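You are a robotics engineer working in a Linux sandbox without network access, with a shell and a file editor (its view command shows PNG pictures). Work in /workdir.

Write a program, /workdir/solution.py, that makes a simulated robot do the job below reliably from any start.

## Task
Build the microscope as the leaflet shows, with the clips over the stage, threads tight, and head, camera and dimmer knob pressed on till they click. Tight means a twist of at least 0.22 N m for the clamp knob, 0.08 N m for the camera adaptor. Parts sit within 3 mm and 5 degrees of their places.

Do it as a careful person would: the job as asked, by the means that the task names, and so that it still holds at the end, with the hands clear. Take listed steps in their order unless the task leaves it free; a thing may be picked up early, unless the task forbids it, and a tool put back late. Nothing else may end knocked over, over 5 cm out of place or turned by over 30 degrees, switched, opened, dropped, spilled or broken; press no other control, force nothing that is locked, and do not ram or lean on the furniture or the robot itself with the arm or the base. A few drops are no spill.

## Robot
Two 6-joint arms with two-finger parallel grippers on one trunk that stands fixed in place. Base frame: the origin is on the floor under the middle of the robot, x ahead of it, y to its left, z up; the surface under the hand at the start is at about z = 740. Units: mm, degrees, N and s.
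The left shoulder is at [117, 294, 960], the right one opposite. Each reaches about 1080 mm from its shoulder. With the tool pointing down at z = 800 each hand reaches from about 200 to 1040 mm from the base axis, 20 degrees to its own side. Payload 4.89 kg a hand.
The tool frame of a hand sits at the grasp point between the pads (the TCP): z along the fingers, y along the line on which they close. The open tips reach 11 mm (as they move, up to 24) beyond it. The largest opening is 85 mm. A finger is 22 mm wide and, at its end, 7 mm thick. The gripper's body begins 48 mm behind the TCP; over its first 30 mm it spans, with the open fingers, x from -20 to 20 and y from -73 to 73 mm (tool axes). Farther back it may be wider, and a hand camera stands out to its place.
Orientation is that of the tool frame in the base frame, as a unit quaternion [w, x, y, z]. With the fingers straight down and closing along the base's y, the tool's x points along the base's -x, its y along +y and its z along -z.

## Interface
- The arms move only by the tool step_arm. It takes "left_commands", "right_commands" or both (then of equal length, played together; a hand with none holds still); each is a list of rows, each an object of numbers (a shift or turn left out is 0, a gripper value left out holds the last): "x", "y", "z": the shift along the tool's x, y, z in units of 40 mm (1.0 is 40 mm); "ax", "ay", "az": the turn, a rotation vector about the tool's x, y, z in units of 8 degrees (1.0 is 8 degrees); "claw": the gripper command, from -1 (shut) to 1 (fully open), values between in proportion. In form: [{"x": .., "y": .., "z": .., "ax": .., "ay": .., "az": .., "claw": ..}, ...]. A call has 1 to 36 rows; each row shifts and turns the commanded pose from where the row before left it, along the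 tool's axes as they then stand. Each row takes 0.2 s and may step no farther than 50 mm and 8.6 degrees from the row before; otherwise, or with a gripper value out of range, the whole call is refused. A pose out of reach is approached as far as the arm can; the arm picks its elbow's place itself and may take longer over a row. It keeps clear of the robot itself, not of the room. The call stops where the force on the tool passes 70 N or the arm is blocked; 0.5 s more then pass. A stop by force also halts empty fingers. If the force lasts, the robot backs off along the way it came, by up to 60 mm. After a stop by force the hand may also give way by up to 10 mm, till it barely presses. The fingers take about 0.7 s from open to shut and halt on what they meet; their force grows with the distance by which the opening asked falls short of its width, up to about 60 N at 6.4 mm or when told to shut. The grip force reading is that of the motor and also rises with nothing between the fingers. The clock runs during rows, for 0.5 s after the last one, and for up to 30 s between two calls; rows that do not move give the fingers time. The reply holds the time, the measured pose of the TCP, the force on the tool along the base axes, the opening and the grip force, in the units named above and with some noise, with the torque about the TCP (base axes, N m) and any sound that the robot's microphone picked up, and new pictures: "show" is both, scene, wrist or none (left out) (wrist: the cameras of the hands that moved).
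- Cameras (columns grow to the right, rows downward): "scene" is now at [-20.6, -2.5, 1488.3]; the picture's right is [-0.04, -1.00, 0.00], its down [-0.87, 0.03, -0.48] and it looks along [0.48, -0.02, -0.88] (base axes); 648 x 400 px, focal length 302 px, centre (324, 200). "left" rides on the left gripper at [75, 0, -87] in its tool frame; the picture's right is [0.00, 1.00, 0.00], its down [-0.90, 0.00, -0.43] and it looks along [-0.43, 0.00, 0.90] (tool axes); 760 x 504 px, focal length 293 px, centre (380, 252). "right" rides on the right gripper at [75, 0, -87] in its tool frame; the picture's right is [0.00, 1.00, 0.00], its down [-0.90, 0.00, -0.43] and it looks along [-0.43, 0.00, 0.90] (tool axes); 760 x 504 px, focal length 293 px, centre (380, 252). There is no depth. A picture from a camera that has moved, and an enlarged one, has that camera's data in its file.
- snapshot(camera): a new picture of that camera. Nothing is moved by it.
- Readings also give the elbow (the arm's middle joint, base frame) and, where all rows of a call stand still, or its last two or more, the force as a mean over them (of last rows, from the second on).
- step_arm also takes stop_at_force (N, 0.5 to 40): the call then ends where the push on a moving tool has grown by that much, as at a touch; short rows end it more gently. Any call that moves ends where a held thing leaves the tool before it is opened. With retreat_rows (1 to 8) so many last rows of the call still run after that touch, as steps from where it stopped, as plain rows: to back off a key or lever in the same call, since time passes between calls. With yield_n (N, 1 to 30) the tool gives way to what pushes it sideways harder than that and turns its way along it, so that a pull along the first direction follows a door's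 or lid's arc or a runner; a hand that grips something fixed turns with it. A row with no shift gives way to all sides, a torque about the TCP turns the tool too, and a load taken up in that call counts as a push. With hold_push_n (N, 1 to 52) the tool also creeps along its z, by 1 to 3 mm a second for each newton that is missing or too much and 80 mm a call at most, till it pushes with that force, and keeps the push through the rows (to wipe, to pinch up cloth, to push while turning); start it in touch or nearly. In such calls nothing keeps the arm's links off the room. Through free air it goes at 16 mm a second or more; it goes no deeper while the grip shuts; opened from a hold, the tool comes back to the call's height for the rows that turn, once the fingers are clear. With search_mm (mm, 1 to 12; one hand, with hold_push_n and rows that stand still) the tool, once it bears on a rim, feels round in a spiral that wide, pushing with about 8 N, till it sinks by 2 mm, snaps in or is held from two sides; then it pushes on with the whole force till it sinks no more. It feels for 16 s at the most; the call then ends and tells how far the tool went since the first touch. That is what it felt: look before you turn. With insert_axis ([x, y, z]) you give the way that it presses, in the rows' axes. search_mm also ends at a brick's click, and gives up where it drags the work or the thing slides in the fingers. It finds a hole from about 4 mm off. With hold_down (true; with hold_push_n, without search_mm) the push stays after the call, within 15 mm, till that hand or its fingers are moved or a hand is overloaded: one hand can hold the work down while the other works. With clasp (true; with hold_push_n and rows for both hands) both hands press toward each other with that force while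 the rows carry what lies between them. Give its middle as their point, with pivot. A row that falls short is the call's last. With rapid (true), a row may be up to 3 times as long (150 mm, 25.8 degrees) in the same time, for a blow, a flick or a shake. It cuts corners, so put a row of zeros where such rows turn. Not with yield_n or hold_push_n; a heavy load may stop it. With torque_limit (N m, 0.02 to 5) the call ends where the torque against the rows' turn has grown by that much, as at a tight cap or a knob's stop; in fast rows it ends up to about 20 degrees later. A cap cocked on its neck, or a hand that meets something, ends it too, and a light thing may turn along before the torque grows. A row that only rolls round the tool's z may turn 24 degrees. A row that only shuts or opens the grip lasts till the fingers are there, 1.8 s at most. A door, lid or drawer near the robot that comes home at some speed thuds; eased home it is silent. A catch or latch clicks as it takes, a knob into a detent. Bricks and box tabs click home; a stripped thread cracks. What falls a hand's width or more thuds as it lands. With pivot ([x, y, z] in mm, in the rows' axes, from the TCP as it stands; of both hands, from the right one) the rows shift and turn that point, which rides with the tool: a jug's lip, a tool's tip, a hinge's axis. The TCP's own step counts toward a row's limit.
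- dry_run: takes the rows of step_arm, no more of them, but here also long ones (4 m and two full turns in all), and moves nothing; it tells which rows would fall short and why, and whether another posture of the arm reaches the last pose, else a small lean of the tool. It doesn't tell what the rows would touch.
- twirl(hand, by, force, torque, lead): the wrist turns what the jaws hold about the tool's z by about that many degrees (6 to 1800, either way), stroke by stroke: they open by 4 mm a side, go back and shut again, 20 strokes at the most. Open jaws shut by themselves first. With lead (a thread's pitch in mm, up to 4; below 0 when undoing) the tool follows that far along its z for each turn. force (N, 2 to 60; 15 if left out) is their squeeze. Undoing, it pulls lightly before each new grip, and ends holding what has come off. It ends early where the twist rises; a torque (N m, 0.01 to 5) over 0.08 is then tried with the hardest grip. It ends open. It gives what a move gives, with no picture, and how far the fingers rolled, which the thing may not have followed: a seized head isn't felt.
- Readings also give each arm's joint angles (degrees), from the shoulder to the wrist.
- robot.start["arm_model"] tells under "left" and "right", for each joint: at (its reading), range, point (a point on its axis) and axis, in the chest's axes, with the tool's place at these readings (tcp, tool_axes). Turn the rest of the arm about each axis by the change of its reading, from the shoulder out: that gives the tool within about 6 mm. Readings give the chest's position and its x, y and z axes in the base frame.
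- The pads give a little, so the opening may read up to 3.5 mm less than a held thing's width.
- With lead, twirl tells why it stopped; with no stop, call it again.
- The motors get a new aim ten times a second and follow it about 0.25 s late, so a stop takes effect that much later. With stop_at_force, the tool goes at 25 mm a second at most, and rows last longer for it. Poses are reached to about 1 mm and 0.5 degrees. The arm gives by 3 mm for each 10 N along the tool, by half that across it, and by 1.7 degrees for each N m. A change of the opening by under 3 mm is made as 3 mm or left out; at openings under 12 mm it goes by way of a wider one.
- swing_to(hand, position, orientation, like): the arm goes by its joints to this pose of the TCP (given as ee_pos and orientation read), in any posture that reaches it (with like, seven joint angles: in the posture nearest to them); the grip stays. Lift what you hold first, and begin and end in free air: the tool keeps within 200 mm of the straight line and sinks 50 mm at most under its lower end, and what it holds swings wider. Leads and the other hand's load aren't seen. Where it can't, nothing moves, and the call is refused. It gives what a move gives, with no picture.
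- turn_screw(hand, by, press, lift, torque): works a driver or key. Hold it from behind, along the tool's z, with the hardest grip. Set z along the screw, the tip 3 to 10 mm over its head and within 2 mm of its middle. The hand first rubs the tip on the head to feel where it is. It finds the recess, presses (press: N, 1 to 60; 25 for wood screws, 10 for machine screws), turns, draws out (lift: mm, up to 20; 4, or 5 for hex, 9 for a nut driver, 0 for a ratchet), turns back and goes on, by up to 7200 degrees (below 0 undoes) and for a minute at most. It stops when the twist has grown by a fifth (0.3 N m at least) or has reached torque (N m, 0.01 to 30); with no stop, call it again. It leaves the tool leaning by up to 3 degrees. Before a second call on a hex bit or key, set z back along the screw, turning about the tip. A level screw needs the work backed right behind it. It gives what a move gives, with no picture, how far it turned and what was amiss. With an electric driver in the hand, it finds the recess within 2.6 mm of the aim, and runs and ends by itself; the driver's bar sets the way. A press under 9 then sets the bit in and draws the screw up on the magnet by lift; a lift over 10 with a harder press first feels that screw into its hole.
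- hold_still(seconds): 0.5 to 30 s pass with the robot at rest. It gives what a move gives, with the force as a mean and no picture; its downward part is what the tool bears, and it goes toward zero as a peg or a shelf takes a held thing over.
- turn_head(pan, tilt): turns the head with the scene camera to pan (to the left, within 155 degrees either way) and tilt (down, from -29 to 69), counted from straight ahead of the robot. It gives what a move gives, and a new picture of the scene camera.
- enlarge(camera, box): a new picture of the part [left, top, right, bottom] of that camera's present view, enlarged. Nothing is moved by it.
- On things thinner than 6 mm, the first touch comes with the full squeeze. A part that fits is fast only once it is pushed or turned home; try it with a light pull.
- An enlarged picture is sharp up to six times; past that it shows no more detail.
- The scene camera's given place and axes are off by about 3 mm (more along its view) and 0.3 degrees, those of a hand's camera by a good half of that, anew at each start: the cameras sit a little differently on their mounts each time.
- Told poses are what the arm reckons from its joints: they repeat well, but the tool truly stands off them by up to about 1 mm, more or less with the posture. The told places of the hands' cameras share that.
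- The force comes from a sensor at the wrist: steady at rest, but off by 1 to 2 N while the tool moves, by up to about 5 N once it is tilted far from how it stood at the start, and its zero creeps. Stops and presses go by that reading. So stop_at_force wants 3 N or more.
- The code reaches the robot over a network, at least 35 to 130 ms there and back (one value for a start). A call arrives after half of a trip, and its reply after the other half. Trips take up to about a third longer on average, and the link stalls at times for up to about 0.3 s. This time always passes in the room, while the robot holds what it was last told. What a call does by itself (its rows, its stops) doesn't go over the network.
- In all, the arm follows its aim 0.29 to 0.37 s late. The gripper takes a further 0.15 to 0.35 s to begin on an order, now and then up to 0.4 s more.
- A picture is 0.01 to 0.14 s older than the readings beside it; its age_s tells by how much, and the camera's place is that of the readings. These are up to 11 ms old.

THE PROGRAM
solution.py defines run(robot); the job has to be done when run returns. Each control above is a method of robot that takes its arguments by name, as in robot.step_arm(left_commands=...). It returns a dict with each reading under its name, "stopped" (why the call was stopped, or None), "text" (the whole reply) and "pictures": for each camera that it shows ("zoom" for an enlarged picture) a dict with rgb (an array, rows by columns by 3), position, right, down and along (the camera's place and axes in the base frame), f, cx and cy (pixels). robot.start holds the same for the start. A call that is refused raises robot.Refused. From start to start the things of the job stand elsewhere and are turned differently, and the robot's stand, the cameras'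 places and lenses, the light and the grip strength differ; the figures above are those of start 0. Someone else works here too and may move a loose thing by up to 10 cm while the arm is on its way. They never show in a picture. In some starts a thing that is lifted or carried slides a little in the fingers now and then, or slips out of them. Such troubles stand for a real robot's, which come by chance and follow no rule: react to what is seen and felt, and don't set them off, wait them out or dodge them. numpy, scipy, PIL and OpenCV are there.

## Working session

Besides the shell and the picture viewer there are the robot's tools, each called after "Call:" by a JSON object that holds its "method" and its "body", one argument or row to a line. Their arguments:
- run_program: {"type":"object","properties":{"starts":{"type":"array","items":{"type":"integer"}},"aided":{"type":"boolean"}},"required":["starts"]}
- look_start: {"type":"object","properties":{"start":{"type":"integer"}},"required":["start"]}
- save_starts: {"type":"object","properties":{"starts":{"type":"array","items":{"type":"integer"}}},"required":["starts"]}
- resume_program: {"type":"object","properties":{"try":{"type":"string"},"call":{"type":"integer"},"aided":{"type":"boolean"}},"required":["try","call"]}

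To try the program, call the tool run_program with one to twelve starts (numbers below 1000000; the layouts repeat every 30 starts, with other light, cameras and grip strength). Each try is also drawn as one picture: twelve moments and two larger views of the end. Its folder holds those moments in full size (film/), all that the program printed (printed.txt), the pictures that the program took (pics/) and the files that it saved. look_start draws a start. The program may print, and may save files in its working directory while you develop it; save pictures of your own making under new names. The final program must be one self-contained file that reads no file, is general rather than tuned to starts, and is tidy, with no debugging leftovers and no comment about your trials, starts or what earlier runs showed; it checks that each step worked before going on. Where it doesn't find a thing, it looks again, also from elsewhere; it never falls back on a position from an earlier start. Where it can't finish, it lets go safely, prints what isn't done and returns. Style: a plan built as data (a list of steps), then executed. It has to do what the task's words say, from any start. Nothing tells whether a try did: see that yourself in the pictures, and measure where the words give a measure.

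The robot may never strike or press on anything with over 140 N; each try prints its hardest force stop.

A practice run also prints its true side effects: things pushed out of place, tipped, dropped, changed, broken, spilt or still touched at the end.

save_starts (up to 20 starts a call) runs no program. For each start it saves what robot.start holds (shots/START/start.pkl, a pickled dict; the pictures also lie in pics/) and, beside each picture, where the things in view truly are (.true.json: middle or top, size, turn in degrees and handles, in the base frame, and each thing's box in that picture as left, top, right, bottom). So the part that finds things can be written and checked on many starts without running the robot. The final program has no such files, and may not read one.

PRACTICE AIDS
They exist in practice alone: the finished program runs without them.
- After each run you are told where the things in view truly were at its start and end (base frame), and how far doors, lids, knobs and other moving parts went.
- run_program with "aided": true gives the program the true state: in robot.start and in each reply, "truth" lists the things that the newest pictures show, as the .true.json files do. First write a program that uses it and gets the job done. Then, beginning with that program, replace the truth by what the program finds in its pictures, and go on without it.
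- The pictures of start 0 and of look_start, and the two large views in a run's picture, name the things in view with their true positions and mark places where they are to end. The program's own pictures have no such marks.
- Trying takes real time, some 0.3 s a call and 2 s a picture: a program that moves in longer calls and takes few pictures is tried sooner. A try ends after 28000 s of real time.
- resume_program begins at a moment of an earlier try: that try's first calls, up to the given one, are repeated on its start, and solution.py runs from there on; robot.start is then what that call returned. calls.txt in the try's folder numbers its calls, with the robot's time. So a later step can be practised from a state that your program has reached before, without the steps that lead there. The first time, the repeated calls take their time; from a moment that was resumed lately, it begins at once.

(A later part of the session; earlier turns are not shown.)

```bash
cd /workdir && sed -n 620,1130p solution.py
```

```text
    FOLDED = 146.0      # the elbow's angle beyond which the arm comes too near itself

    def __init__(self, model, chest):
        self.moving = [i for i, axis in enumerate(model["axis"]) if any(axis)]
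        self.rest, self.limits = (np.array(model[key], float)[self.moving] for key in ("at", "range"))
        self.limits[2, 1] = self.FOLDED
        self.limits[4] = 20, 160
        self.points = p = apply(chest, np.array(model["point"])[self.moving])
        self.axes = unit(np.array(model["axis"])[self.moving] @ chest[:3, :3].T)
        self.tool = chest @ frame(model["tool_axes"][2], model["tool_axes"][1], model["tcp"])
        inward, down = unit(p[1] - p[0]), self.tool[:3, 2]
        elbow = p[2] + ((p[1] - p[2]) @ inward) * inward
        wrist = p[5] - 100 * down
        links = [(0, p[0] - 165 * Z, p[0] + 65 * Z, 62), (0, p[0], p[1] + 70 * inward, 62),
                 (1, p[1], elbow, 56), (1, p[2] - 55 * inward, elbow + 70 * inward, 62),
                 (2, p[2], p[3], 42), (2, p[3] - 62 * inward, p[3] + 70 * inward, 42),
                 (3, p[4] - 55 * unit(wrist - p[4]), wrist, 42), (4, wrist - 55 * down, p[5], 42)]
        self.links = [(joint, Shape("link", [disc(r, 0, np.linalg.norm(end - start), OTHER, 8)], spacing=25),
                       moved(align(Z, end - start), start)) for joint, start, end, r in links]
        balls = []
        for joint, start, end, r in links:
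            inset = 0.5 * r * unit(end - start)
            count = math.ceil(np.linalg.norm(end - start) / r) + 1
            balls += [(joint, *centre, r + 3) for centre in np.linspace(start + inset, end - inset, count)]
        balls = np.array(balls)
        self.ball_joints, self.ball_centres, self.ball_radii = balls[:, 0].astype(int), balls[:, 1:4], balls[:, 4]
        self.berths = np.array([10, 10, 35, 25, 12])[self.ball_joints]      # what each link keeps from things

    def frames(self, q):
        """For each set of joint angles, how each link has moved from the rest posture."""
        F = np.zeros((len(q), 6, 4, 4))
        turns = Rotation.from_rotvec(((q - self.rest)[..., None] * self.axes).reshape(-1, 3), degrees=True)
        F[..., :3, :3] = turns.as_matrix().reshape(-1, 6, 3, 3)
        F[..., :3, 3] = self.points - (F[..., :3, :3] @ self.points[..., None])[..., 0]
        F[..., 3, 3] = 1
        for k in range(1, 6):
            F[:, k] = F[:, k - 1] @ F[:, k]
        return F

    def forward(self, q):
        return self.frames(q)[:, 5] @ self.tool

    def _guess(self, poses):
        q = np.tile([self.rest[0], 10.0, 110.0, 120.0, 90.0, 0.0], (len(poses), 1))
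        now, wanted = (apply(T, [[0, 0, -240]])[:, 0] - self.points[0] for T in (self.forward(q), poses))
        swing = np.degrees(np.arctan2(wanted[:, 1], wanted[:, 0]) - np.arctan2(now[:, 1], now[:, 0]))
        q[:, 0] += wrap(swing) * self.axes[0, 2]
        R = self.forward(q)[:, :3, :3].transpose(0, 2, 1) @ poses[:, :3, :3]
        roll = np.degrees(np.arctan2(R[:, 1, 0] - R[:, 0, 1], R[:, 0, 0] + R[:, 1, 1]))
        q[:, 5] = roll * np.sign(self.axes[5] @ self.tool[:3, 2])
        return q

    def solve(self, poses, spare=3.0):
        """Joint angles (elbow up, wrist down) for tool poses, and whether they are within limits."""
        q = self._guess(poses)
        for _ in range(14):
            F = self.frames(q)
            T = F[:, 5] @ self.tool
            miss = np.concatenate([poses[:, :3, 3] - T[:, :3, 3], 300 * np.radians(
                rotvec(poses[:, :3, :3] @ T[:, :3, :3].transpose(0, 2, 1)))], 1)
            if np.abs(miss).max() < 0.01:
                break
            axes = (F[..., :3, :3] @ self.axes[..., None])[..., 0]
            points = (F[..., :3, :3] @ self.points[..., None])[..., 0] + F[..., :3, 3]
            J = np.concatenate([np.cross(axes, T[:, None, :3, 3] - points), 300 * axes], 2)
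            step = np.degrees(np.linalg.solve(J @ J.transpose(0, 2, 1) + 20 * np.eye(6), J @ miss[..., None]))[..., 0]
            q = q + step * np.minimum(1, 25 / (np.abs(step).max(1, keepdims=True) + 1e-9))
        q[:, 5] = wrap(q[:, 5])
        within = ((q > self.limits[:, 0] + spare) & (q < self.limits[:, 1] - spare)).all(1)
        return q, within & (np.abs(miss).max(1) < 0.5)

    def balls(self, q):
        F = self.frames(q)[:, self.ball_joints]
        return (F[..., :3, :3] @ self.ball_centres[..., None])[..., 0] + F[..., :3, 3]

    def self_clearance(self, balls, poses):
        """How far the wrist and the gripper are from the arm's own shoulder, upper arm and forearm."""
        hand = apply(poses, HAND_BALLS[:, :3])
        joints = self.ball_joints

        def least(centres, radii, others):
            apart = np.linalg.norm(centres[:, :, None] - balls[:, None, others], axis=3)
            return (apart - radii[:, None] - self.ball_radii[others]).min((1, 2))

        return np.minimum(least(hand, HAND_BALLS[:, 3], joints <= 2),
                          least(balls[:, joints >= 3], self.ball_radii[joints >= 3], joints <= 1))

    def bodies(self, q):
        F = self.frames(q[None])[0]
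        return [Body(shape, F[joint] @ T) for joint, shape, T in self.links]

# ---------------------------------------------------------------------------
# Pictures, and fitting a shape's edges to them
# ---------------------------------------------------------------------------

RNG = np.random.default_rng(0)


def camera_pose(picture):
    return frame(picture["along"], picture["down"], picture["position"])


class Camera:
    """A camera's told seat on what carries it, and how it is found to sit off that (mount)."""

    def __init__(self, name, picture, to_carrier):
        self.name, self.f = name, picture["f"]
        self.size = np.array(picture["rgb"].shape[1::-1])
        self.seat = to_carrier @ camera_pose(picture)
        self.mount = np.eye(4)
        self.tint = None        # the mat's colour as this camera shows it


class View:
    """One picture, with the things that were in front of it (the robot's own hand)."""

    def __init__(self, picture, camera, screens=()):
        self.rgb = np.ascontiguousarray(picture["rgb"][..., :3])
        self.camera, self.screens = camera, list(screens)
        self.told = camera_pose(picture)
        self.f = picture["f"]
        self.centre = np.array([picture["cx"], picture["cy"]]) - 0.5
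        self.size = np.array(self.rgb.shape[1::-1])

    @property
    def T(self):
        return self.told @ self.camera.mount

    @property
    def eye(self):
        return self.T[:3, 3]

    def project(self, points):
        """Pixels and depths of points."""
        c = apply(inverse(self.T), points)
        depth = np.maximum(c[..., 2], 1.0)
        return c[..., :2] * (self.f / depth[..., None]) + self.centre, depth

    def inside(self, pixels, margin=0.0):
        return ((pixels >= margin) & (pixels <= self.size - 1 - margin)).all(-1)

    @cached_property
    def tones(self):
        """The picture with its dark tones stretched, so that their edges count too."""
        curve = np.log(np.arange(256, dtype=np.float32) + 25)
        return cv2.GaussianBlur(curve[self.rgb], (0, 0), 0.8)


class Trace:
    """The edges that a picture shows near those expected of a body."""
    KEPT = 6

    def __init__(self, body, view, screens, reach, most, wanted=True):
        shape, eye = body.shape, view.eye
        wanted = wanted & view.inside(view.project(apply(body.T, shape.edges))[0], 3)
        chosen = shape.outline(apply(inverse(body.T), eye), most, RNG, wanted)
        points = apply(body.T, shape.edges[chosen])
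        pixels, depth = view.project(points)
        keep = np.ones(len(chosen), bool)
        lifted = points + 0.4 * unit(eye - points) + 0.2 * unit(shape.before + shape.after)[chosen] @ body.T[:3, :3].T
        for screen in [*view.screens, *screens]:
            keep[keep] = ~screen.hides(lifted[keep], eye)
        self.view, self.local = view, shape.edges[chosen[keep]]
        self.count = len(self.local)
        if not self.count:
            return
        pixels, self.scale = pixels[keep], depth[keep] / view.f
        ahead = view.project(apply(body.T, self.local + 0.05 * unit(shape.ways[chosen[keep]])))[0]
        along = unit(ahead - pixels)
        self.across = along[:, ::-1] * (1, -1)
        self.start = (pixels * self.across).sum(1)
        self._find(view.tones, pixels, along, int(np.clip(reach / self.scale.mean(), 3, 60)))

    def _find(self, tones, pixels, along, reach):
        steps = np.arange(-reach - 2, reach + 3)
        line = pixels[:, None] + steps[:, None] * self.across[:, None]
        width = np.clip(0.35 / self.scale.mean(), 1.0, 2.5)
        rows = [cv2.remap(tones, (line + k * width * along[:, None]).astype(np.float32), None,
                          cv2.INTER_LINEAR, borderMode=cv2.BORDER_REPLICATE) for k in (-1, 0, 1)]
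        mean = sum(rows) / 3
        slope = np.linalg.norm(mean[:, 2:] - mean[:, :-2], axis=2) / 2
        aslant = np.linalg.norm(rows[2] - rows[0], axis=2)[:, 2:-2] / (2 * width)
        left, middle, right = slope[:, :-2], slope[:, 1:-1], slope[:, 2:]
        noise = 0.008 + 1.5 * np.percentile(slope, 30)
        strength = np.maximum(middle - 1.5 * aslant, 0) * ((middle > left) & (middle >= right))
        strength = strength ** 2 / (strength ** 2 + (2 * noise) ** 2) * (0.7 + 0.3 * np.tanh(8 * strength))
        offset = steps[2:-2] + 0.5 * (left - right) / np.minimum(left + right - 2 * middle, -1e-6)
        best = np.argsort(-strength, axis=1)[:, :self.KEPT]
        self.strength = np.take_along_axis(strength, best, 1)
        self.offset = np.take_along_axis(np.clip(offset, -reach - 1, reach + 1), best, 1)

    def match(self, T, blur):
        """For each sample: the way to its edge (mm), the belief in it, its place and its normal."""
        points = apply(T, self.local)
        pixels = self.view.project(points)[0]
        gone = (pixels * self.across).sum(1) - self.start
        misses = (self.offset - gone[:, None]) * self.scale[:, None]
        blur = np.maximum(blur, 0.9 * self.scale)[:, None]
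        belief = self.strength * np.exp(-0.5 * (misses / blur) ** 2)
        total = belief.sum(1)
        R = self.view.T[:3, :3]
        slant = ((pixels - self.view.centre) * self.across).sum(1) / self.view.f
        normal = np.column_stack([self.across, -slant]) @ R.T
        return (belief * misses).sum(1) / (total + 1e-9), np.minimum(total, 1.0), points, normal


def support_for(body, views, screens, wanted):
    """The share of the body's wanted edges that the pictures show."""
    traces = [Trace(body, view, screens, 1.0, 120, wanted) for view in views]
    beliefs = [trace.match(body.T, 0.3)[1] for trace in traces if trace.count > 5]
    return float(np.concatenate(beliefs).mean()) if beliefs else 0.0


def twist(step, about):
    """The small motion (shift, turn in radians) about a point."""
    return moved(turned(np.eye(4), Rotation.from_rotvec(step[3:]).as_matrix(), about), step[:3])


def slack(shifts, turns, axes=None):
    """How firmly a pose is known beforehand: mm and degrees along the given axes."""
    sigma = np.concatenate([np.broadcast_to(shifts, 3), np.radians(np.broadcast_to(turns, 3))])
    R = np.kron(np.eye(2), np.eye(3) if axes is None else axes[:3, :3])
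    return R @ np.diag(sigma ** -2.0) @ R.T


@dataclass
class Fit:
    T: np.ndarray
    support: float          # the share of the expected edges that the pictures show
    count: int


def fit_motion(bodies, views, screens, reach, prior, pivot, within=math.inf, most=300):
    """The common motion that lays the bodies' edges (those so near to the pivot) on the pictures' edges."""
    motion = np.eye(4)
    wanted = [np.linalg.norm(apply(body.T, body.shape.edges) - pivot, axis=1) < within for body in bodies]
    sights = [(k, view) for k, body in enumerate(bodies) for view in views
              if wanted[k].any() and view.inside(view.project(body.skin)[0]).any()]
    shares = np.array([body.shape.radius * edges.mean() ** 0.5 for body, edges in zip(bodies, wanted)])
    shares = (most * shares / max(shares.max(), 1e-6)).astype(int) + 6
    for stage in np.geomspace(reach / 2, 0.1, 21).reshape(3, -1):
        placed = [Body(body.shape, motion @ body.T) for body in bodies]
        traces = [(k, Trace(placed[k], view, [*screens, *placed[:k], *placed[k + 1:]], 2 * stage[0] + 0.3,
                            shares[k], wanted[k])) for k, view in sights]
        traces = [(k, trace) for k, trace in traces if trace.count > 5]
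        if not traces:
            return Fit(motion, 0.0, 0)
        for blur in np.repeat(stage, 2):
            about = apply(motion, pivot)
            miss, belief, points, normal = (np.concatenate(column) for column in zip(
                *(trace.match(motion @ bodies[k].T, blur) for k, trace in traces)))
            J = np.column_stack([normal, np.cross(points - about, normal)])
            weight = belief / (belief + 0.15) / (12 * (blur ** 2 + 0.04))
            off = np.concatenate([about - pivot, np.radians(rotvec(motion))])
            step = np.linalg.solve((J.T * weight) @ J + prior, J.T @ (weight * miss) - prior @ off)
            motion = twist(step, about) @ motion
    belief = np.concatenate([trace.match(motion @ bodies[k].T, 0.2)[1] for k, trace in traces])
    return Fit(motion, float(belief.mean()), len(belief))


def fit_edges(shape, T, views, screens=(), reach=3.0, prior=None, most=300, pivot=None):
    """The pose near T at which the shape's edges lie on the pictures' edges."""
    body = Body(shape, T)
    fit = fit_motion([body], views, screens, reach, slack(20, 30) if prior is None else prior,
                     body.middle if pivot is None else pivot, most=most)
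    return Fit(fit.T @ T, fit.support, fit.count)


def fit_mounts(bodies, views, screens, reach=4.0, fixed=()):
    """Fit the bodies' poses and the cameras' mounts together to pictures from many sides."""
    bodies = [*bodies, *fixed]
    cameras = list({view.camera.name: view.camera for view in views}.values())
    size = 6 * (len(cameras) + len(bodies))
    support = 0.0
    for stage in np.geomspace(reach / 2, 0.12, 24).reshape(4, -1):
        traces = [(k, Trace(body, view, [b for b in [*bodies, *screens] if b is not body], 2 * stage[0] + 0.3, 400))
                  for k, body in enumerate(bodies) for view in views]
        traces = [(k, trace) for k, trace in traces if trace.count > 10]
        for blur in np.repeat(stage, 2):
            H, g, beliefs = np.eye(size) * 1e-3, np.zeros(size), []
            for c, camera in enumerate(cameras):
                firm = slack(*((3.0, 0.3) if camera.name == "scene" else (1.8, 0.18)))
                off = np.concatenate([camera.mount[:3, 3], np.radians(rotvec(camera.mount))])
                H[6 * c:6 * c + 6, 6 * c:6 * c + 6] += firm
                g[6 * c:6 * c + 6] -= firm @ off
            for k, trace in traces:
                view, body = trace.view, bodies[k]
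                miss, belief, points, normal = trace.match(body.T, blur)
                c, b, R = 6 * cameras.index(view.camera), 6 * (len(cameras) + k), view.T[:3, :3]
                J = np.zeros((len(miss), size))
                J[:, c:c + 6] = -np.column_stack([normal @ R, np.cross(points - view.eye, normal) @ R])
                J[:, b:b + 6] = np.column_stack([normal, np.cross(points - body.middle, normal)]) * (body not in fixed)
                weight = belief / (belief + 0.15) / (40 * (blur ** 2 + 0.04))
                H += (J.T * weight) @ J
                g += J.T @ (weight * miss)
                beliefs.append(belief)
            steps = np.linalg.solve(H, g).reshape(-1, 6)
            for camera, step in zip(cameras, steps):
                camera.mount = camera.mount @ twist(step, np.zeros(3))
            for body, step in zip(bodies, steps[len(cameras):]):
                body.T = twist(step, body.middle) @ body.T
            support = float(np.concatenate(beliefs).mean()) if beliefs else 0.0
    return support



# ---------------------------------------------------------------------------
# Finding things: guessed poses are scored against colours and edges in many pictures
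# ---------------------------------------------------------------------------

# The looks of the materials beside the mat's: material, share, then the mean and the spread of
# log brightness, log red / green, log blue / green and log roughness.
LOOKS = np.array([
    (BLACK, 0.19, -1.16, 0.13, -0.07, 1.31, 0.29, 0.05, 0.04, 0.55),
    (BLACK, 0.12, -0.79, 0.08, -0.03, 2.42, 0.32, 0.06, 0.05, 0.38),
    (BLACK, 0.64, -0.75, 0.24, -0.16, 1.35, 0.29, 0.03, 0.03, 0.72),
    (BLACK, 0.05, -0.49, 0.30, -0.46, 2.81, 0.39, 0.04, 0.14, 0.29),
    (GREY, 0.13, -0.89, 0.13, -0.07, 1.90, 0.40, 0.05, 0.04, 0.58),
    (GREY, 0.50, -0.47, 0.23, -0.15, 0.49, 0.15, 0.02, 0.02, 0.26),
    (GREY, 0.37, -0.55, 0.22, -0.14, 1.79, 0.30, 0.03, 0.03, 0.60),
    (GLASS, 0.33, -1.11, 0.21, -0.11, 1.77, 0.50, 0.05, 0.07, 0.70),
    (GLASS, 0.67, -0.83, 0.14, -0.00, 0.74, 0.13, 0.06, 0.05, 0.39),
    (WHITE, 0.41, 0.16, 0.25, -0.22, 1.53, 0.33, 0.03, 0.03, 0.70),
    (WHITE, 0.07, -0.19, 0.19, -0.14, 1.77, 0.28, 0.04, 0.04, 0.77),
    (WHITE, 0.52, 0.44, 0.26, -0.22, 0.30, 0.11, 0.02, 0.02, 0.22),
    (STEEL, 0.11, -0.41, 0.01, -0.00, 1.33, 0.18, 0.03, 0.03, 0.47),
    (STEEL, 0.27, -0.05, 0.26, -0.20, 1.17, 0.14, 0.03, 0.03, 0.56),
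    (STEEL, 0.07, -0.47, 0.06, -0.03, 2.20, 0.23, 0.04, 0.03, 0.45),
    (STEEL, 0.10, -0.20, 0.14, -0.09, 1.92, 0.16, 0.04, 0.03, 0.52),
    (STEEL, 0.10, -0.35, 0.20, -0.13, 2.05, 0.45, 0.03, 0.03, 0.61),
    (STEEL, 0.34, 0.18, 0.25, -0.18, 2.12, 0.35, 0.03, 0.03, 0.54),
    (RED, 0.58, -0.34, 1.19, -0.22, 0.42, 0.16, 0.14, 0.03, 0.22),
    (RED, 0.42, -0.60, 1.08, -0.19, 1.67, 0.32, 0.24, 0.08, 0.51),
    (BLUE, 0.16, -0.57, -0.12, 0.23, 2.01, 0.27, 0.08, 0.08, 0.41),
    (BLUE, 0.58, -0.53, -0.30, 0.34, 1.68, 0.29, 0.06, 0.06, 0.57),
    (BLUE, 0.27, -0.97, -0.48, 0.49, 1.47, 0.18, 0.09, 0.06, 0.59),
    (BRASS, 0.56, -0.44, 0.51, -1.13, 0.80, 0.26, 0.03, 0.05, 0.54),
    (BRASS, 0.44, -0.50, 0.39, -0.79, 2.37, 0.40, 0.11, 0.25, 0.37),
    (YELLOW, 1.00, -0.02, 0.44, -1.14, 1.28, 0.14, 0.03, 0.19, 0.95),
    (ORANGE, 1.00, -0.22, 0.80, -0.82, 1.63, 0.17, 0.06, 0.17, 0.57),
    (MAT, 0.19, -0.17, 0.01, -0.01, 0.71, 0.15, 0.02, 0.02, 0.30),
    (MAT, 0.73, 0.04, -0.01, -0.00, 0.30, 0.11, 0.02, 0.02, 0.17),
    (MAT, 0.02, -0.48, 0.06, -0.04, 1.95, 0.45, 0.04, 0.03, 0.41),
    (MAT, 0.05, -0.42, 0.03, -0.02, 1.37, 0.27, 0.03, 0.03, 0.50),
    (MAT, 0.01, -0.04, 0.24, -0.21, 1.80, 0.27, 0.06, 0.07, 0.46),
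    (TABLE, 0.83, 0.39, 0.28, -0.27, 0.20, 0.14, 0.02, 0.02, 0.15),
    (TABLE, 0.09, 0.12, 0.29, -0.27, 0.84, 0.20, 0.02, 0.02, 0.42),
    (TABLE, 0.04, -0.86, 0.27, -0.18, 0.57, 0.28, 0.03, 0.03, 0.29),
    (TABLE, 0.04, -0.37, 0.28, -0.25, 2.15, 0.48, 0.04, 0.04, 0.71),
])

FAR = 1 << 24
EDGE_BINS = 8


def edge_bins(right, down):
    return np.round(np.arctan2(down, right) * (EDGE_BINS / math.pi)).astype(np.int32) % EDGE_BINS


def mat_coloured(tones):
    r, g, b = np.moveaxis(tones, -1, 0)
    return (b - r > 0.25) & (b - r < 0.9) & (g - r > 0.1) & (b - g < 0.4) & (b > 4)


class Evidence:
    """One view, at about a pixel a millimetre: what each pixel may be, and what is known to be there."""

    def __init__(self, view, level):
        self.view = view
        ray = view.T[:3, :3] @ unit([*(view.size / 2 - view.centre), view.f])
        depth = (view.eye[2] - level) / max(-ray[2], 0.3)
        self.zoom = float(np.clip(1.2 * depth / view.f, 0.2, 1.0))
        rgb = cv2.resize(view.rgb, None, fx=self.zoom, fy=self.zoom, interpolation=cv2.INTER_AREA)
        self.height, self.width = rgb.shape[:2]
        self.covers = {}
        self.assume([])
        tones = cv2.GaussianBlur(np.log(rgb.astype(np.float32) + 12), (0, 0), 0.6)
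        self.mat = mat_coloured(tones) & (self.known >= FAR)
        self._read_colours(tones, self._read_edges(tones))

    def _read_edges(self, tones):
        """Score each pixel for edges in each direction, and give how rough the picture is there."""
        dx, dy = (cv2.Sobel(tones, cv2.CV_32F, *order, scale=1 / 8) for order in ((1, 0), (0, 1)))
        xx, xy, yy = (cv2.GaussianBlur((a * b).mean(2), (0, 0), 0.6) for a, b in ((dx, dx), (dx, dy), (dy, dy)))
        slope = np.sqrt(xx + yy)
        grain = 0.012 + 1.5 * float(np.percentile(slope, 30))
        ridge = np.clip(5 * slope / (cv2.dilate(slope, np.ones((3, 3))) + 1e-6) - 3.2, 0, 1)
        self.edges = np.zeros((self.height, self.width, EDGE_BINS), np.int8)
        for k in range(EDGE_BINS):
            twice = 2 * math.pi * k / EDGE_BINS
            across = np.maximum((yy - xx) * math.cos(twice) - 2 * xy * math.sin(twice) - 0.65 * (xx + yy), 0)
            strength = cv2.GaussianBlur(ridge * across / (across + 0.5 * grain ** 2), (0, 0), 1.1)
            self.edges[..., k] = 20 * (np.minimum(2.2 * strength, 1.3) - 0.35 - cv2.blur(strength, (15, 15)))
        return np.log(1 + slope / grain)

    def _read_colours(self, tones, roughness):
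        camera = self.view.camera
        if self.mat.mean() > 0.1 or camera.tint is None:
            camera.tint = np.median(tones[self.mat if self.mat.any() else ~self.mat], axis=0)
        r, g, b = np.moveaxis(tones - camera.tint, -1, 0)
        features = (r + g + b) / 3, r - g, b - g, roughness
        likelihood = np.full((OTHER + 1, self.height, self.width), 0.004, np.float32)
        for material, share, *look in LOOKS:
            mean, width = np.array(look, np.float32).reshape(2, 4)
            near = 1 / (1 + sum(((f - m) / w) ** 2 for f, m, w in zip(features, mean, width)) / 8)
            likelihood[int(material)] += float(share / (30 * width.prod())) * (near * near * near) ** 2
        likelihood[STEEL] += 0.02 + 0.1 * likelihood[[BLACK, GREY]].sum(0)      # it mirrors what is round it
        self.colours = (10 * np.log(likelihood)).astype(np.int8).reshape(OTHER + 1, -1)
        self.clutter = self.colours.max(0) - 30

    def pixels(self, points):
        pixels, depth = self.view.project(points)
        return (pixels + 0.5) * self.zoom, depth

    def cells(self, pixels):
        """Flat indices of pixels, and which lie in the picture."""
        u, v = pixels[..., 0], pixels[..., 1]
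        inside = (u >= 0) & (u < self.width) & (v >= 0) & (v < self.height)
        return np.where(inside, v.astype(np.int32) * self.width + u.astype(np.int32), 0), inside

    def _silhouette(self, body):
        covered = np.zeros((self.height, self.width), np.uint8)
        for _, hull in body.shape.hulls:
            corners = apply(inverse(self.view.T) @ body.T, hull)
            ahead, behind = corners[corners[:, 2] >= LENS_ROOM], corners[corners[:, 2] < LENS_ROOM]
            if len(ahead):
                cuts = ahead[:, None] + (behind - ahead[:, None]) * (
                    (LENS_ROOM - ahead[:, None, 2:]) / (behind[:, 2:] - ahead[:, None, 2:]))
                pixels = self.pixels(apply(self.view.T, np.concatenate([ahead, cuts.reshape(-1, 3)])))[0]
                cv2.fillConvexPoly(covered, cv2.convexHull(pixels.clip(-3e4, 3e4).astype(np.int32)), 1)
        return covered

    def _cover(self, body):
        """The cells that a thing covers, its depth and material there, and the cells on its edges."""
        shape, material = body.shape, int(body.shape.materials[0])
        none = np.zeros(0, np.int32)
        if material == OTHER:
            return np.flatnonzero(cv2.dilate(self._silhouette(body), np.ones((7, 7)))).astype(np.int32), OTHER, none, 0
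        if shape.spacing > 3:
            cells, values = np.flatnonzero(self._silhouette(body)), FAR + material
        else:
            pixels, depth = self.pixels(apply(body.T, shape.points))
            cells, inside = self.cells(pixels)
            if not inside.any():
                return none, 0, none, 0
            layer = np.full(self.height * self.width, FAR, np.float32)
            np.minimum.at(layer, cells[inside], (16 * depth.round() + shape.materials)[inside])
            width = int(1.2 * shape.spacing * self.zoom * self.view.f / depth.mean()) // 2 * 2 + 3
            layer = cv2.erode(layer.reshape(self.height, -1), np.ones((width, width))).ravel()
            cells = np.flatnonzero(layer < FAR)
            values = layer[cells].astype(np.int32)
        chosen = shape.outline(apply(inverse(body.T), self.view.eye), int(10 * shape.radius), RNG)
        ends = [self.pixels(apply(body.T, shape.edges[chosen] + side * shape.ways[chosen]))[0] for side in (-0.7, 0.7)]
        lines, bins = np.stack(ends, 1).clip(-3e4, 3e4).astype(np.int32), edge_bins(*(ends[1] - ends[0]).T)
        used = np.zeros(self.height * self.width, np.uint8)
        for k in set(bins):
            alike = sum(1 << (int(k) + more) % EDGE_BINS for more in (-1, 0, 1))
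            used |= cv2.polylines(np.zeros((self.height, self.width), np.uint8), lines[bins == k], False, alike,
                                  4 if shape.spacing < 3 else 6).ravel()
        return cells.astype(np.int32), values, np.flatnonzero(used).astype(np.int32), used[used > 0]

    def assume(self, bodies):
        """Take these things as known: they account for the colours and edges where they are."""
        self.known = np.full(self.height * self.width, FAR + OTHER, np.int32).reshape(self.height, -1)
        self.used = np.zeros(self.known.size, np.uint8)
        known = self.known.ravel()
        for body in [*self.view.screens, *bodies]:
            key = (body.shape, body.T.tobytes())
            if key not in self.covers:
                self.covers[key] = self._cover(body)
            cells, values, edges, directions = self.covers[key]
            known[cells] = np.minimum(known[cells], values)
            self.used[edges] |= directions

    def odds(self, cells, materials):
        """How much better the materials suit these pixels than what is known to be there."""
        behind = self.known.ravel()[cells] & 15
        rival = np.maximum(self.colours[behind, cells], self.clutter[cells]).astype(np.int16)
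        odds = self.colours[materials, cells] - rival
        return np.maximum(odds, -30) * np.where(behind == OTHER, np.float32(0), np.float32(0.1))

    def rays(self, cells):
        pixels = np.column_stack([cells % self.width, cells // self.width]) / self.zoom
        return np.column_stack([(pixels - self.view.centre) / self.view.f, np.ones(len(cells))]) @ self.view.T[:3, :3].T

    def oddness(self, points):
        """How little the pixels at these points look like what is known there, and which are in sight."""
        pixels, depth = self.pixels(points)
        cells, shown = self.cells(pixels)
        shown &= (self.known.ravel()[cells] >> 4) > depth - 6
        odds = np.max([self.odds(cells, material) for material in range(MAT)], 0)
        return np.maximum(odds, 0) * shown, shown

    def judge(self, aspects, poses, samples):
        """For each pose: how much of the shape shows, and how well its colours and its edges agree."""
        view, marks = self.view, np.zeros((len(poses), 3), np.float32)
        middles = poses[:, :3, :3] @ aspects.shape.middle + poses[:, :3, 3]
        pixels, depth = view.project(middles)
        near = np.flatnonzero(view.inside(pixels, -0.5 * aspects.shape.radius * view.f / depth[:, None]) & (depth > 20))
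        if not len(near):
            return marks
        toward = unit(view.eye - middles[near])
        index = aspects.nearest((toward[:, None] @ poses[near, :3, :3])[:, 0])
        lens = np.array([[view.f, 0, view.centre[0] + 0.5], [0, view.f, view.centre[1] + 0.5], [0, 0, 1 / self.zoom]])
        P = (self.zoom * lens @ inverse(view.T)[:3] @ poses[near]).astype(np.float32)
        seen = P[:, :, :3] @ aspects.points[index, :, :, :samples].reshape(len(near), 3, -1) + P[:, :, 3:]
        u, v, depth = seen.reshape(len(near), 3, 3, samples).transpose(1, 2, 0, 3)
        depth = np.maximum(depth, 1)
        u, v = u / depth, v / depth
        cells, shown = self.cells(np.stack([u[:2], v[:2]], -1))
        shown &= (self.known.ravel()[cells] >> 4) > depth[:2] - 6
```

```bash
cd /workdir && sed -n 1130,1600p solution.py
```

```text
        shown &= (self.known.ravel()[cells] >> 4) > depth[:2] - 6
        bins = edge_bins(u[2] - u[1], v[2] - v[1])
        edges = self.edges.reshape(-1, EDGE_BINS)[cells[1], bins]
        edges = np.where((self.used[cells[1]] >> bins) & 1, np.minimum(edges, 0), edges)
        marks[near, 0] = shown[0].mean(1)
        colours = self.odds(cells[0], aspects.materials[index, :samples])
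        marks[near, 1] = (colours * shown[0]).mean(1) * aspects.area[index]
        marks[near, 2] = (edges * shown[1]).mean(1) / 20 * aspects.length[index]
        return marks


class Aspects:
    """Samples of the surface and the edges of a shape that show from each of many directions."""
    COUNT, SAMPLES = 160, 80
    _heights = np.linspace(-1, 1, COUNT)
    DIRECTIONS = np.column_stack([np.sqrt(1 - _heights ** 2) * np.cos(2.39996 * np.arange(COUNT)),
                                  np.sqrt(1 - _heights ** 2) * np.sin(2.39996 * np.arange(COUNT)), _heights])

    def __init__(self, shape):
        self.shape = shape
        self.points = np.zeros((self.COUNT, 3, 3, self.SAMPLES), np.float32)    # xyz of surface, edge, a step along it
        self.materials = np.zeros((self.COUNT, self.SAMPLES), np.int8)
        self.area, self.length = np.zeros((2, self.COUNT))

    def nearest(self, directions):
        index = np.argmax(directions @ self.DIRECTIONS.T, axis=1)
        for k in np.unique(index[self.area[index] == 0]):
            self._sample(k)
        return index

    def _sample(self, k):
        shape, toward = self.shape, self.DIRECTIONS[k]
        eye = shape.middle + (300 + 2 * shape.radius) * toward
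        areas = shape.areas * np.maximum(shape.normals @ toward, 0)
        chosen = spread(areas, 2 * self.SAMPLES, RNG)
        seen = ~shape.hides(shape.points[chosen] + 0.3 * shape.normals[chosen], eye)
        faces = RNG.permutation(chosen[seen][spread(np.ones(seen.sum()), self.SAMPLES, RNG)])
        edges = RNG.permutation(np.resize(shape.outline(eye, self.SAMPLES, RNG), self.SAMPLES))
        self.points[k] = np.stack([shape.points[faces], shape.edges[edges],
                                   shape.edges[edges] + unit(shape.ways[edges])]).transpose(2, 0, 1)
        self.materials[k] = shape.materials[faces]
        self.area[k] = areas.sum() * seen.mean()
        self.length[k] = 2 * shape.radius + 4 * math.sqrt(self.area[k])


aspects_of = cache(Aspects)


def without(items, others):
    items = list(items)
    for other in others:
        if other in items:
            items.remove(other)
    return items


def righted(body):
    """A part that is the same upside down is taken to be the right way up."""
    if body.shape.flips and body.T[2, 2] < 0:
        body.T = turned(body.T, turn(body.T[:3, 0], 180), body.middle)
    return body


class Ground:
    """The heights of the tops that things can lie on."""
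    CELLS, CELL = 900, 2.0

    def __init__(self, bodies):
        tops = [body for body in bodies if body.shape.materials[0] != OTHER]
        self.level = min(body.bounds[1][2] for body in tops)
        self.heights = np.full((self.CELLS, self.CELLS), self.level, np.float32)
        for body in tops:
            for _, hull in body.shape.hulls:
                corners = apply(body.T, hull)
                if corners[:, 2].max() < self.level + 40:
                    covered = cv2.fillConvexPoly(np.zeros(self.heights.shape, np.uint8),
                                                 cv2.convexHull(np.stack(self._cells(corners)[::-1], 1)), 1)
                    covered = cv2.erode(covered, np.ones((3, 3))) > 0
                    self.heights[covered] = np.maximum(self.heights[covered], corners[:, 2].max())

    def _cells(self, points):
        return tuple((points[..., k] / self.CELL + self.CELLS / 2).astype(np.int32).clip(0, self.CELLS - 1)
                     for k in (0, 1))

    def under(self, points):
        return self.heights[self._cells(points)]

    def float_of(self, shape, poses):
        """How high above the ground the shape is at each pose."""
        points = apply(poses.astype(np.float32), shape.feet)
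        return (points[..., 2] - self.under(points)).min(1)


@dataclass(eq=False)
class Guess:
    body: Body
    score: float
    merit: float        # the score for each view that shows it, against what a clear one gives
    views: float

    def clashes(self, body):
        """Whether it takes the body's room, or may be no more than one of the body's dark holes."""
        return self.body.overlaps(body) or self.merit < Search.SURE and body.encloses(self.body.middle)


class Search:
    """Looks for shapes in a set of views."""
    EDGE_WORTH = 22.0       # square millimetres of colour that a millimetre of edge is worth
    BELIED, POOR, FAIR, SURE = -0.2, 0.05, 0.2, 0.5      # merits

    def __init__(self, views, furniture):
        self.ground, self.evidence = Ground(furniture), []
        self.add(views)
        self.assume(furniture)

    def add(self, views):
        self.evidence += [Evidence(view, self.ground.level) for view in views]

    def assume(self, bodies):
        self.known = bodies
        for evidence in self.evidence:
            evidence.assume(bodies)

    def marks(self, shape, poses, samples=Aspects.SAMPLES):
        shown, colour, edges = sum(evidence.judge(aspects_of(shape), poses, samples) for evidence in self.evidence).T
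        return colour + self.EDGE_WORTH * edges, shown

    def rate(self, body, ceiling=math.inf):
        score, shown = (float(v[0]) for v in self.marks(body.shape, body.T[None]))
        score = min(score, ceiling)
        aspects = aspects_of(body.shape)
        index = aspects.nearest(body.T[2:3, :3])[0]
        clear = 3 * aspects.area[index] + 0.8 * self.EDGE_WORTH * aspects.length[index]
        return Guess(body, score, float(score / (clear * max(shown, 0.5))), shown)

    def spots(self, middle, within, count):
        """Places near the ground where something lies that isn't accounted for, the plainest first."""
        steps = np.arange(-within, within, 3.0)
        points = np.stack([*np.meshgrid(middle[0] + steps, middle[1] + steps), np.zeros((len(steps),) * 2)], -1)
        points[..., 2] = self.ground.under(points) + 6
        odd, shown = sum(np.array(evidence.oddness(points), np.float32) for evidence in self.evidence)
        odd = np.maximum(odd / (shown + 1.5) - 0.5, 0)
        odd = ndimage.gaussian_filter(0.2 * odd + ndimage.grey_opening(odd, 3), 2.0)      # thin lines count little
        peaks = (odd == ndimage.maximum_filter(odd, 9)) & (odd > 0.02)
        in_holes = np.any([body.encloses(points[peaks]) for body in self.known], 0)
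        return points[peaks][np.argsort(-odd[peaks] * np.where(in_holes, 0.1, 1))[:count]]

    def _seeds(self, materials, near, within):
        """For each material, an eye and a ray through a pixel that has its looks and isn't accounted for."""
        points = near + RNG.uniform(-within, within, (int(np.clip(10 * within ** 2, 0, 30000)), 3)) * (1, 1, 0)
        points[:, 2] = self.ground.under(points) + RNG.uniform(0, 30, len(points))
        sights = [evidence.cells(evidence.pixels(points)[0]) for evidence in self.evidence]
        eyes, rays = np.zeros((2, len(materials), 3))
        for material in set(materials):
            weights = [np.maximum(evidence.odds(cells, material) - 0.5, 0) ** 2 * inside + 1e-6 * inside + 1e-12
                       for evidence, (cells, inside) in zip(self.evidence, sights)]
            these = RNG.permutation(np.flatnonzero(materials == material))
            views, picks = np.divmod(spread(np.concatenate(weights), len(these), RNG), len(points))
            for k in set(views):
                eyes[these[views == k]] = self.evidence[k].view.eye
                rays[these[views == k]] = self.evidence[k].rays(sights[k][0][picks[views == k]])
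        return eyes, rays

    def _proposals(self, shape, count, near, within):
        """Poses at rest that put a piece of the shape on a pixel of that piece's colour."""
        poses = RNG.choice(shape.rests, count)
        poses[RNG.random(count) < (0.4 if shape.tips else 1)] = np.eye(4)
        spins = Rotation.from_rotvec(RNG.uniform(0, 2 * math.pi, (count, 1)) * Z)
        tilts = Rotation.from_rotvec(RNG.normal(0, 0.4, (count, 3)) * (RNG.random((count, 1)) < 0.4 * shape.tips))
        poses[:, :3, :3] = (tilts * spins).as_matrix() @ poses[:, :3, :3]
        aspects = aspects_of(shape)
        index, sample = aspects.nearest(poses[:, 2, :3]), RNG.integers(aspects.SAMPLES, size=count)
        offsets = (poses[:, :3, :3] @ aspects.points[index, :, 0, sample, None])[..., 0]
        eyes, rays = self._seeds(aspects.materials[index, sample], near, within)
        poses[:, 2, 3] = self.ground.level + 8 - (poses[:, 2, :3] @ shape.feet.T).min(1)
        for _ in range(2):
            along = (poses[:, 2, 3] + offsets[:, 2] - eyes[:, 2]) / np.minimum(rays[:, 2], -0.05)
            poses[:, :3, 3] = eyes + rays * along[:, None] - offsets
            poses[:, 2, 3] -= self.ground.float_of(shape, poses)
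        return poses

    def _vary(self, shape, poses, reach):
        """Poses near these: shifted, spun, rolled or tipped, and again about on the ground."""
        count = len(poses)
        size = reach * RNG.choice([0.3, 0.6, 1.2], (count, 1))
        tip, spin, roll, settle = (RNG.random((count, 4)) < (0.3 * shape.tips, 0.6, 0.2, 0.6)).T
        turns = RNG.normal(size=(count, 3)) * np.column_stack([tip, tip, spin])
        turns += RNG.normal(size=(count, 1)) * poses[:, :3, 2] * roll[:, None]
        R = Rotation.from_rotvec(1.5 * turns * size / shape.radius).as_matrix()
        middles = poses[:, :3, :3] @ shape.middle + poses[:, :3, 3]
        varied = poses.copy()
        varied[:, :3, :3] = R @ poses[:, :3, :3]
        varied[:, :3, 3] = middles + 0.7 * size * RNG.normal(size=(count, 3)) - varied[:, :3, :3] @ shape.middle
        afloat = self.ground.float_of(shape, varied)
        varied[:, 2, 3] -= np.where(settle, afloat, np.minimum(afloat + 6, 0))
        return varied

    def _distinct(self, shape, poses, scores, count):
        """The best poses, few at any one place."""
        middles = poses[:, :3, :3] @ shape.middle + poses[:, :3, 3]
        scores, chosen = scores.astype(float), []
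        for _ in range(count):
            best = int(np.argmax(scores))
            chosen.append(best)
            near = np.linalg.norm(middles - middles[best], axis=1) < 0.6 * shape.radius
            alike = near & (poses[:, :3, 2] @ poses[best, :3, 2] > 0.8) & (
                (shape.symmetry != 360) | (poses[:, :3, 0] @ poses[best, :3, 0] > 0.7))
            scores[near] -= 0.12 * np.abs(scores[near])
            scores[alike] = -1e12
        return poses[chosen]

    def climb(self, shape, poses, reaches, brood, samples=Aspects.SAMPLES):
        """Improve each pose by small chance steps; poses that float or stand on their heads count less."""
        for reach in reaches:
            broods = self._vary(shape, np.repeat(poses, brood, 0), reach).reshape(len(poses), brood, 4, 4)
            broods[:, 0] = poses
            flat = broods.reshape(-1, 4, 4)
            scores = self.marks(shape, flat, samples)[0]
            doubt = 0.015 * np.maximum(self.ground.float_of(shape, flat) - 1, 0) + 0.04 * (1 - flat[:, 2, 2]) ** 2
            scores = (scores - doubt * np.abs(scores)).reshape(len(poses), brood)
            poses = broods[np.arange(len(poses)), scores.argmax(1)]
        return poses, scores.max(1)

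    def guesses(self, shape, near, within):
        """Where the shape may be, the likeliest first."""
        wide = within > 60
        poses = self._proposals(shape, 3000 if wide else 2000, near, within)
        scores = self.marks(shape, poses, 16)[0]
        stride = 0.2 * shape.radius + 2
        for count, reaches, brood, samples in ((48 if wide else 30, np.geomspace(stride, 0.5 * stride, 4), 12, 24),
                                               (14 if wide else 10, np.geomspace(0.7 * stride, 2, 6), 16, 48),
                                               (5 if wide else 4, np.geomspace(3, 0.8, 8), 20, 80)):
            poses, scores = self.climb(shape, self._distinct(shape, poses, scores, count), reaches, brood, samples)
        return [self.rate(Body(shape, poses[k]), scores[k]) for k in np.argsort(-scores)]

    def rested(self, body):
        """The pose nearest to the body's own at which it would lie at rest on level ground."""
        rests = np.concatenate([np.eye(4)[None], body.shape.rests])
        rest = rests[np.argmax(rests[:, 2, :3] @ body.T[2, :3])]
        return turned(body.T, align(body.T[:3, :3] @ rest[2, :3], Z), body.middle)

    def polish(self, body):
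        """The best pose near the body's own, its quarter turns and its nearest rest."""
        shape, starts = body.shape, [body.T, self.rested(body)]
        if shape.symmetry == 360:
            starts += [body.T @ turn(Z, spin) for spin in (90, 180, 270)]
        poses, scores = self.climb(shape, np.array(starts * 2), np.geomspace(5, 2, 5), 16, 48)
        poses, scores = self.climb(shape, poses[np.argsort(-scores)[:3]], np.geomspace(3, 0.7, 9), 24)
        guess = self.rate(Body(shape, poses[scores.argmax()]), scores.max())
        if guess.merit < self.SURE:
            fit = fit_edges(shape, guess.body.T, [evidence.view for evidence in self.evidence], reach=3.5, most=80)
            guess = max(guess, self.rate(Body(shape, fit.T)), key=lambda guess: guess.score)
        return guess

    def rivals(self, body):
        """The different poses near the body's own that may be the true one, the likeliest first."""
        guesses, rivals = [self.polish(body)], []
        for _ in range(1 if guesses[0].merit > self.SURE else 3):
            guesses += self.guesses(body.shape, body.middle, 25)
        top = max(guess.score for guess in guesses)
        for guess in sorted(guesses, key=lambda guess: -guess.score):
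            rival = righted(guess.body)
            if guess.merit > self.POOR and guess.score > (0.7 if guess.merit > self.FAIR else 0.5) * top and not any(
                    np.all(np.less(body.shape.apart(rival.T, other.T), (3, 12))) for other in rivals):
                rivals.append(rival)
        return rivals

    def _settle(self, pool, wanted, known):
        """Take guesses from the pool, best first, each against what the earlier ones leave."""
        taken, wanted = [], list(wanted)
        while True:
            pool = [guess for guess in pool if guess.body.shape in wanted and guess.merit > self.POOR
                    and guess.views > 0.25 * min(len(self.evidence), 5)]
            if not pool:
                return taken
            best = max(pool, key=lambda guess: guess.score * min(guess.merit, 0.9))
            taken.append(self.polish(best.body))
            wanted.remove(best.body.shape)
            self.assume(known + [guess.body for guess in taken])
            pool = [guess if not guess.body.near(best.body, 30) else self.rate(guess.body, guess.score)
                    for guess in pool if guess is not best and not guess.clashes(best.body)]

    def find(self, shapes, known, middle, within):
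        """Guesses for as many of the shapes as show among the known things."""
        sure, doubtful = [], []
        for attempt in range(6):
            wanted = without(shapes, [guess.body.shape for guess in sure])
            bodies = known + [guess.body for guess in sure]
            self.assume(bodies)
            places = [(middle, within)] if attempt in (0, 3) or len(wanted) > 6 and attempt < 3 else [
                (spot, 25) for spot in self.spots(middle, within, len(wanted) + attempt)]
            pool = [self.rate(guess.body, guess.score) for guess in doubtful] + [
                guess for shape in dict.fromkeys(wanted) for place in places for guess in self.guesses(shape, *place)]
            taken = self._settle([guess for guess in pool if not any(map(guess.clashes, bodies))], wanted, bodies)
            missing = without(wanted, [guess.body.shape for guess in taken if guess.merit > self.SURE])
            largest = max([shape.areas.sum() for shape in missing], default=0)
            firm = [guess for guess in taken
                    if guess.merit > self.SURE and 2.2 * guess.body.shape.areas.sum() > largest]
            sure, doubtful = sure + firm, without(taken, firm)
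            fair = attempt >= 1 and len(wanted) <= 6 and all(guess.merit > self.FAIR for guess in taken)
            if len(taken) == len(wanted) and (fair or not doubtful):
                break
        return sure + doubtful


# ---------------------------------------------------------------------------
# Moving the arms
# ---------------------------------------------------------------------------

ROW_SHIFT, ROW_TURN, MOST_ROWS = 47.0, 8.2, 36
SAFE_HEIGHT = 860.0     # above any loose part, wherever it has been moved


class Trouble(Exception):
    """Something did not go as planned; the message says what."""


class Dropped(Trouble):
    """The hand has lost what it held."""


class Hindered(Trouble):
    """The fingers have met something that wasn't known to be there."""


class Cramped(Trouble):
    """The fingers have no room round a part."""


class Missing(Trouble):
    """A part doesn't show anywhere on the bench."""


class Displaced(Trouble):
    """The microscope doesn't show where it stood."""


def pointing(yaw, lean=0.0, position=(0, 0, 0)):
    """A tool pose with the fingers down, leaning toward where its camera looks."""
    return frame(-Z, bearing(yaw + 90), position) @ turn(Y, -lean)


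def line(A, B):
    return lambda fractions: between(A, B, fractions)


def row_lengths(poses):
    """The steps between poses, in rows at full speed."""
    shifts = np.linalg.norm(np.diff(poses[:, :3, 3], axis=0), axis=1)
    turns = np.linalg.norm(rotvec(poses[:-1, :3, :3].transpose(0, 2, 1) @ poses[1:, :3, :3]), axis=1)
    return np.maximum(shifts / ROW_SHIFT, turns / ROW_TURN) + 1e-6


def sampled(leg):
    """Fractions along a leg of a way, close enough together to check it."""
    return np.linspace(0, 1, 3 + math.ceil(4 * row_lengths(leg(np.linspace(0, 1, 9))).sum()))


def paced(leg, fractions, room):
    """The poses of a leg's rows: slow near things and at both ends."""
    lengths = row_lengths(leg(fractions))
    gone = np.cumsum(lengths) - lengths / 2
    speed = np.clip(ndimage.minimum_filter1d(room, 7)[1:] / 35, 0.25, 1.0)
    speed = np.minimum(speed, 0.3 + 0.6 * np.minimum(gone, lengths.sum() - gone))
    time = np.concatenate([[0], np.cumsum(lengths / speed)])
    return list(leg(np.interp(np.linspace(0, time[-1], math.ceil(time[-1]) + 1)[1:], time, fractions)))


def hand_room(poses, opening, bodies, load=None, far=35.0):
    """How far the gripper and its load are from the bodies at each pose."""
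    points, radii = hand_skin(round(opening))
    if load is not None:
        points, radii = np.concatenate([points, load.skin]), np.concatenate([radii, np.zeros(len(load.shape.skin))])
    return clearance_at(poses, points, radii, bodies, far)


class Arm:
    def __init__(self, rig, side, chain):
        self.rig, self.side, self.chain = rig, side, chain
        self.sign = 1 if side == "left" else -1
        self.aim = self.tool
        self.parking = pointing(0, 0, (340, 300 * self.sign, 1300))
        self.load = None        # the held part and its pose in the tool's frame
        picture = rig.state["pictures"][side]
        self.camera = Camera(side, picture, inverse(self.tool))

    def read(self, key):
        return np.array(self.rig.state[f"{self.side}_{key}"], float)

    @property
    def tool(self):
        return pose(Rotation.from_quat(np.roll(self.read("orientation"), -1)).as_matrix(), self.read("ee_pos"))

    @property
    def opening(self):
        return float(np.clip(self.read("opening"), 0, WIDEST))

    @property
    def other(self):
        return next(arm for arm in self.rig.arms if arm is not self)

    @property
    def parked(self):
        return gap(self.aim, self.parking)[0] < 5

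    @property
    def held(self):
        return Body(self.load.shape, self.tool @ self.load.T)

    def bodies(self, at=None):
        """Its links and fingers, as they are or with the tool at a pose."""
        if at is not None:
            return self.chain.bodies(self.joints(at[None])[0]) + hand_parts(self.opening, at)
        return self.chain.bodies(self.read("joint angles")[self.chain.moving]) + hand_parts(self.opening, self.tool)

    def joints(self, poses):
        return self.chain.solve(poses)[0]

    def elbow_room(self, poses, bodies, far=35.0, alone=False):
        """How far the arm is from the things, the other arm and itself at each pose; -99 where out of reach."""
        q, reached = self.chain.solve(poses)
        room = np.full(len(poses), -99.0)
        if reached.any():
            poses, balls = poses[reached], self.chain.balls(q[reached])
            other, moving = self.other.bodies(self.other.parking if alone else None), self.chain.ball_joints > 0
            room[reached] = np.minimum.reduce([
                clearance(balls[:, moving], (self.chain.ball_radii + self.chain.berths)[moving], bodies, far),
                clearance(balls[:, moving], self.chain.ball_radii[moving] + 10, [*other, *self.rig.stand], far),
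                clearance(apply(poses, HAND_BALLS[:, :3]), HAND_BALLS[:, 3] + 10, other, far),
                self.chain.self_clearance(balls, poses) - 15])
        return room

    def room(self, poses, opening=None):
        """How far hand, arm and load are from everything else at each pose."""
        room = self.elbow_room(poses, self.rig.bodies)
        some = room > -99
        if some.any():
            opening, bodies = self.opening if opening is None else opening, [*self.rig.bodies, *self.rig.stand]
            room[some] = np.minimum(room[some], hand_room(poses[some], opening, bodies, self.load))
        return room

    def play(self, poses, opening=None, wait=0, **options):
        """Send the tool through poses, one a row; then wait so many rows."""
        rows = []
        for T in poses:
            step = inverse(self.aim) @ T
            rows.append(dict(zip(("x", "y", "z", "ax", "ay", "az"),
                                 map(float, [*step[:3, 3] / 40, *rotvec(step) / 8]))))
            self.aim = T
        rows += [{} for _ in range(wait)]
        if opening is not None:
            rows[0]["claw"] = float(np.clip(2 * opening / WIDEST - 1, -1, 1))
        held = self.opening
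        for first in range(0, len(rows), MOST_ROWS):
            reply = self.rig.call("step_arm", **{f"{self.side}_commands": rows[first:first + MOST_ROWS]}, **options)
            if reply["stopped"]:
                break
        off, askew = gap(self.tool, self.aim)
        if reply["stopped"] or "hold_push_n" in options or off > 1.5 or askew > 1:
            self.aim = self.tool if askew > 1 else pose(self.aim[:3, :3], self.tool[:3, 3])
        if self.load is not None and opening is None and (
                self.opening < max(held - 2.5, 0.4) or "left the tool" in str(reply["stopped"])):
            raise Dropped(f"the {self.load.shape.name} slipped out of the {self.side} hand")
        return reply

    def slide(self, goal, speed=50.0, **options):
        """Go straight to a pose at so many mm a second."""
        shifts, turns = gap(self.aim, goal)
        count = max(1, math.ceil(max(shifts / min(0.2 * speed, ROW_SHIFT), turns / min(0.1 * speed, ROW_TURN))))
        return self.play(between(self.aim, goal, np.arange(1, count + 1) / count), **options)
```

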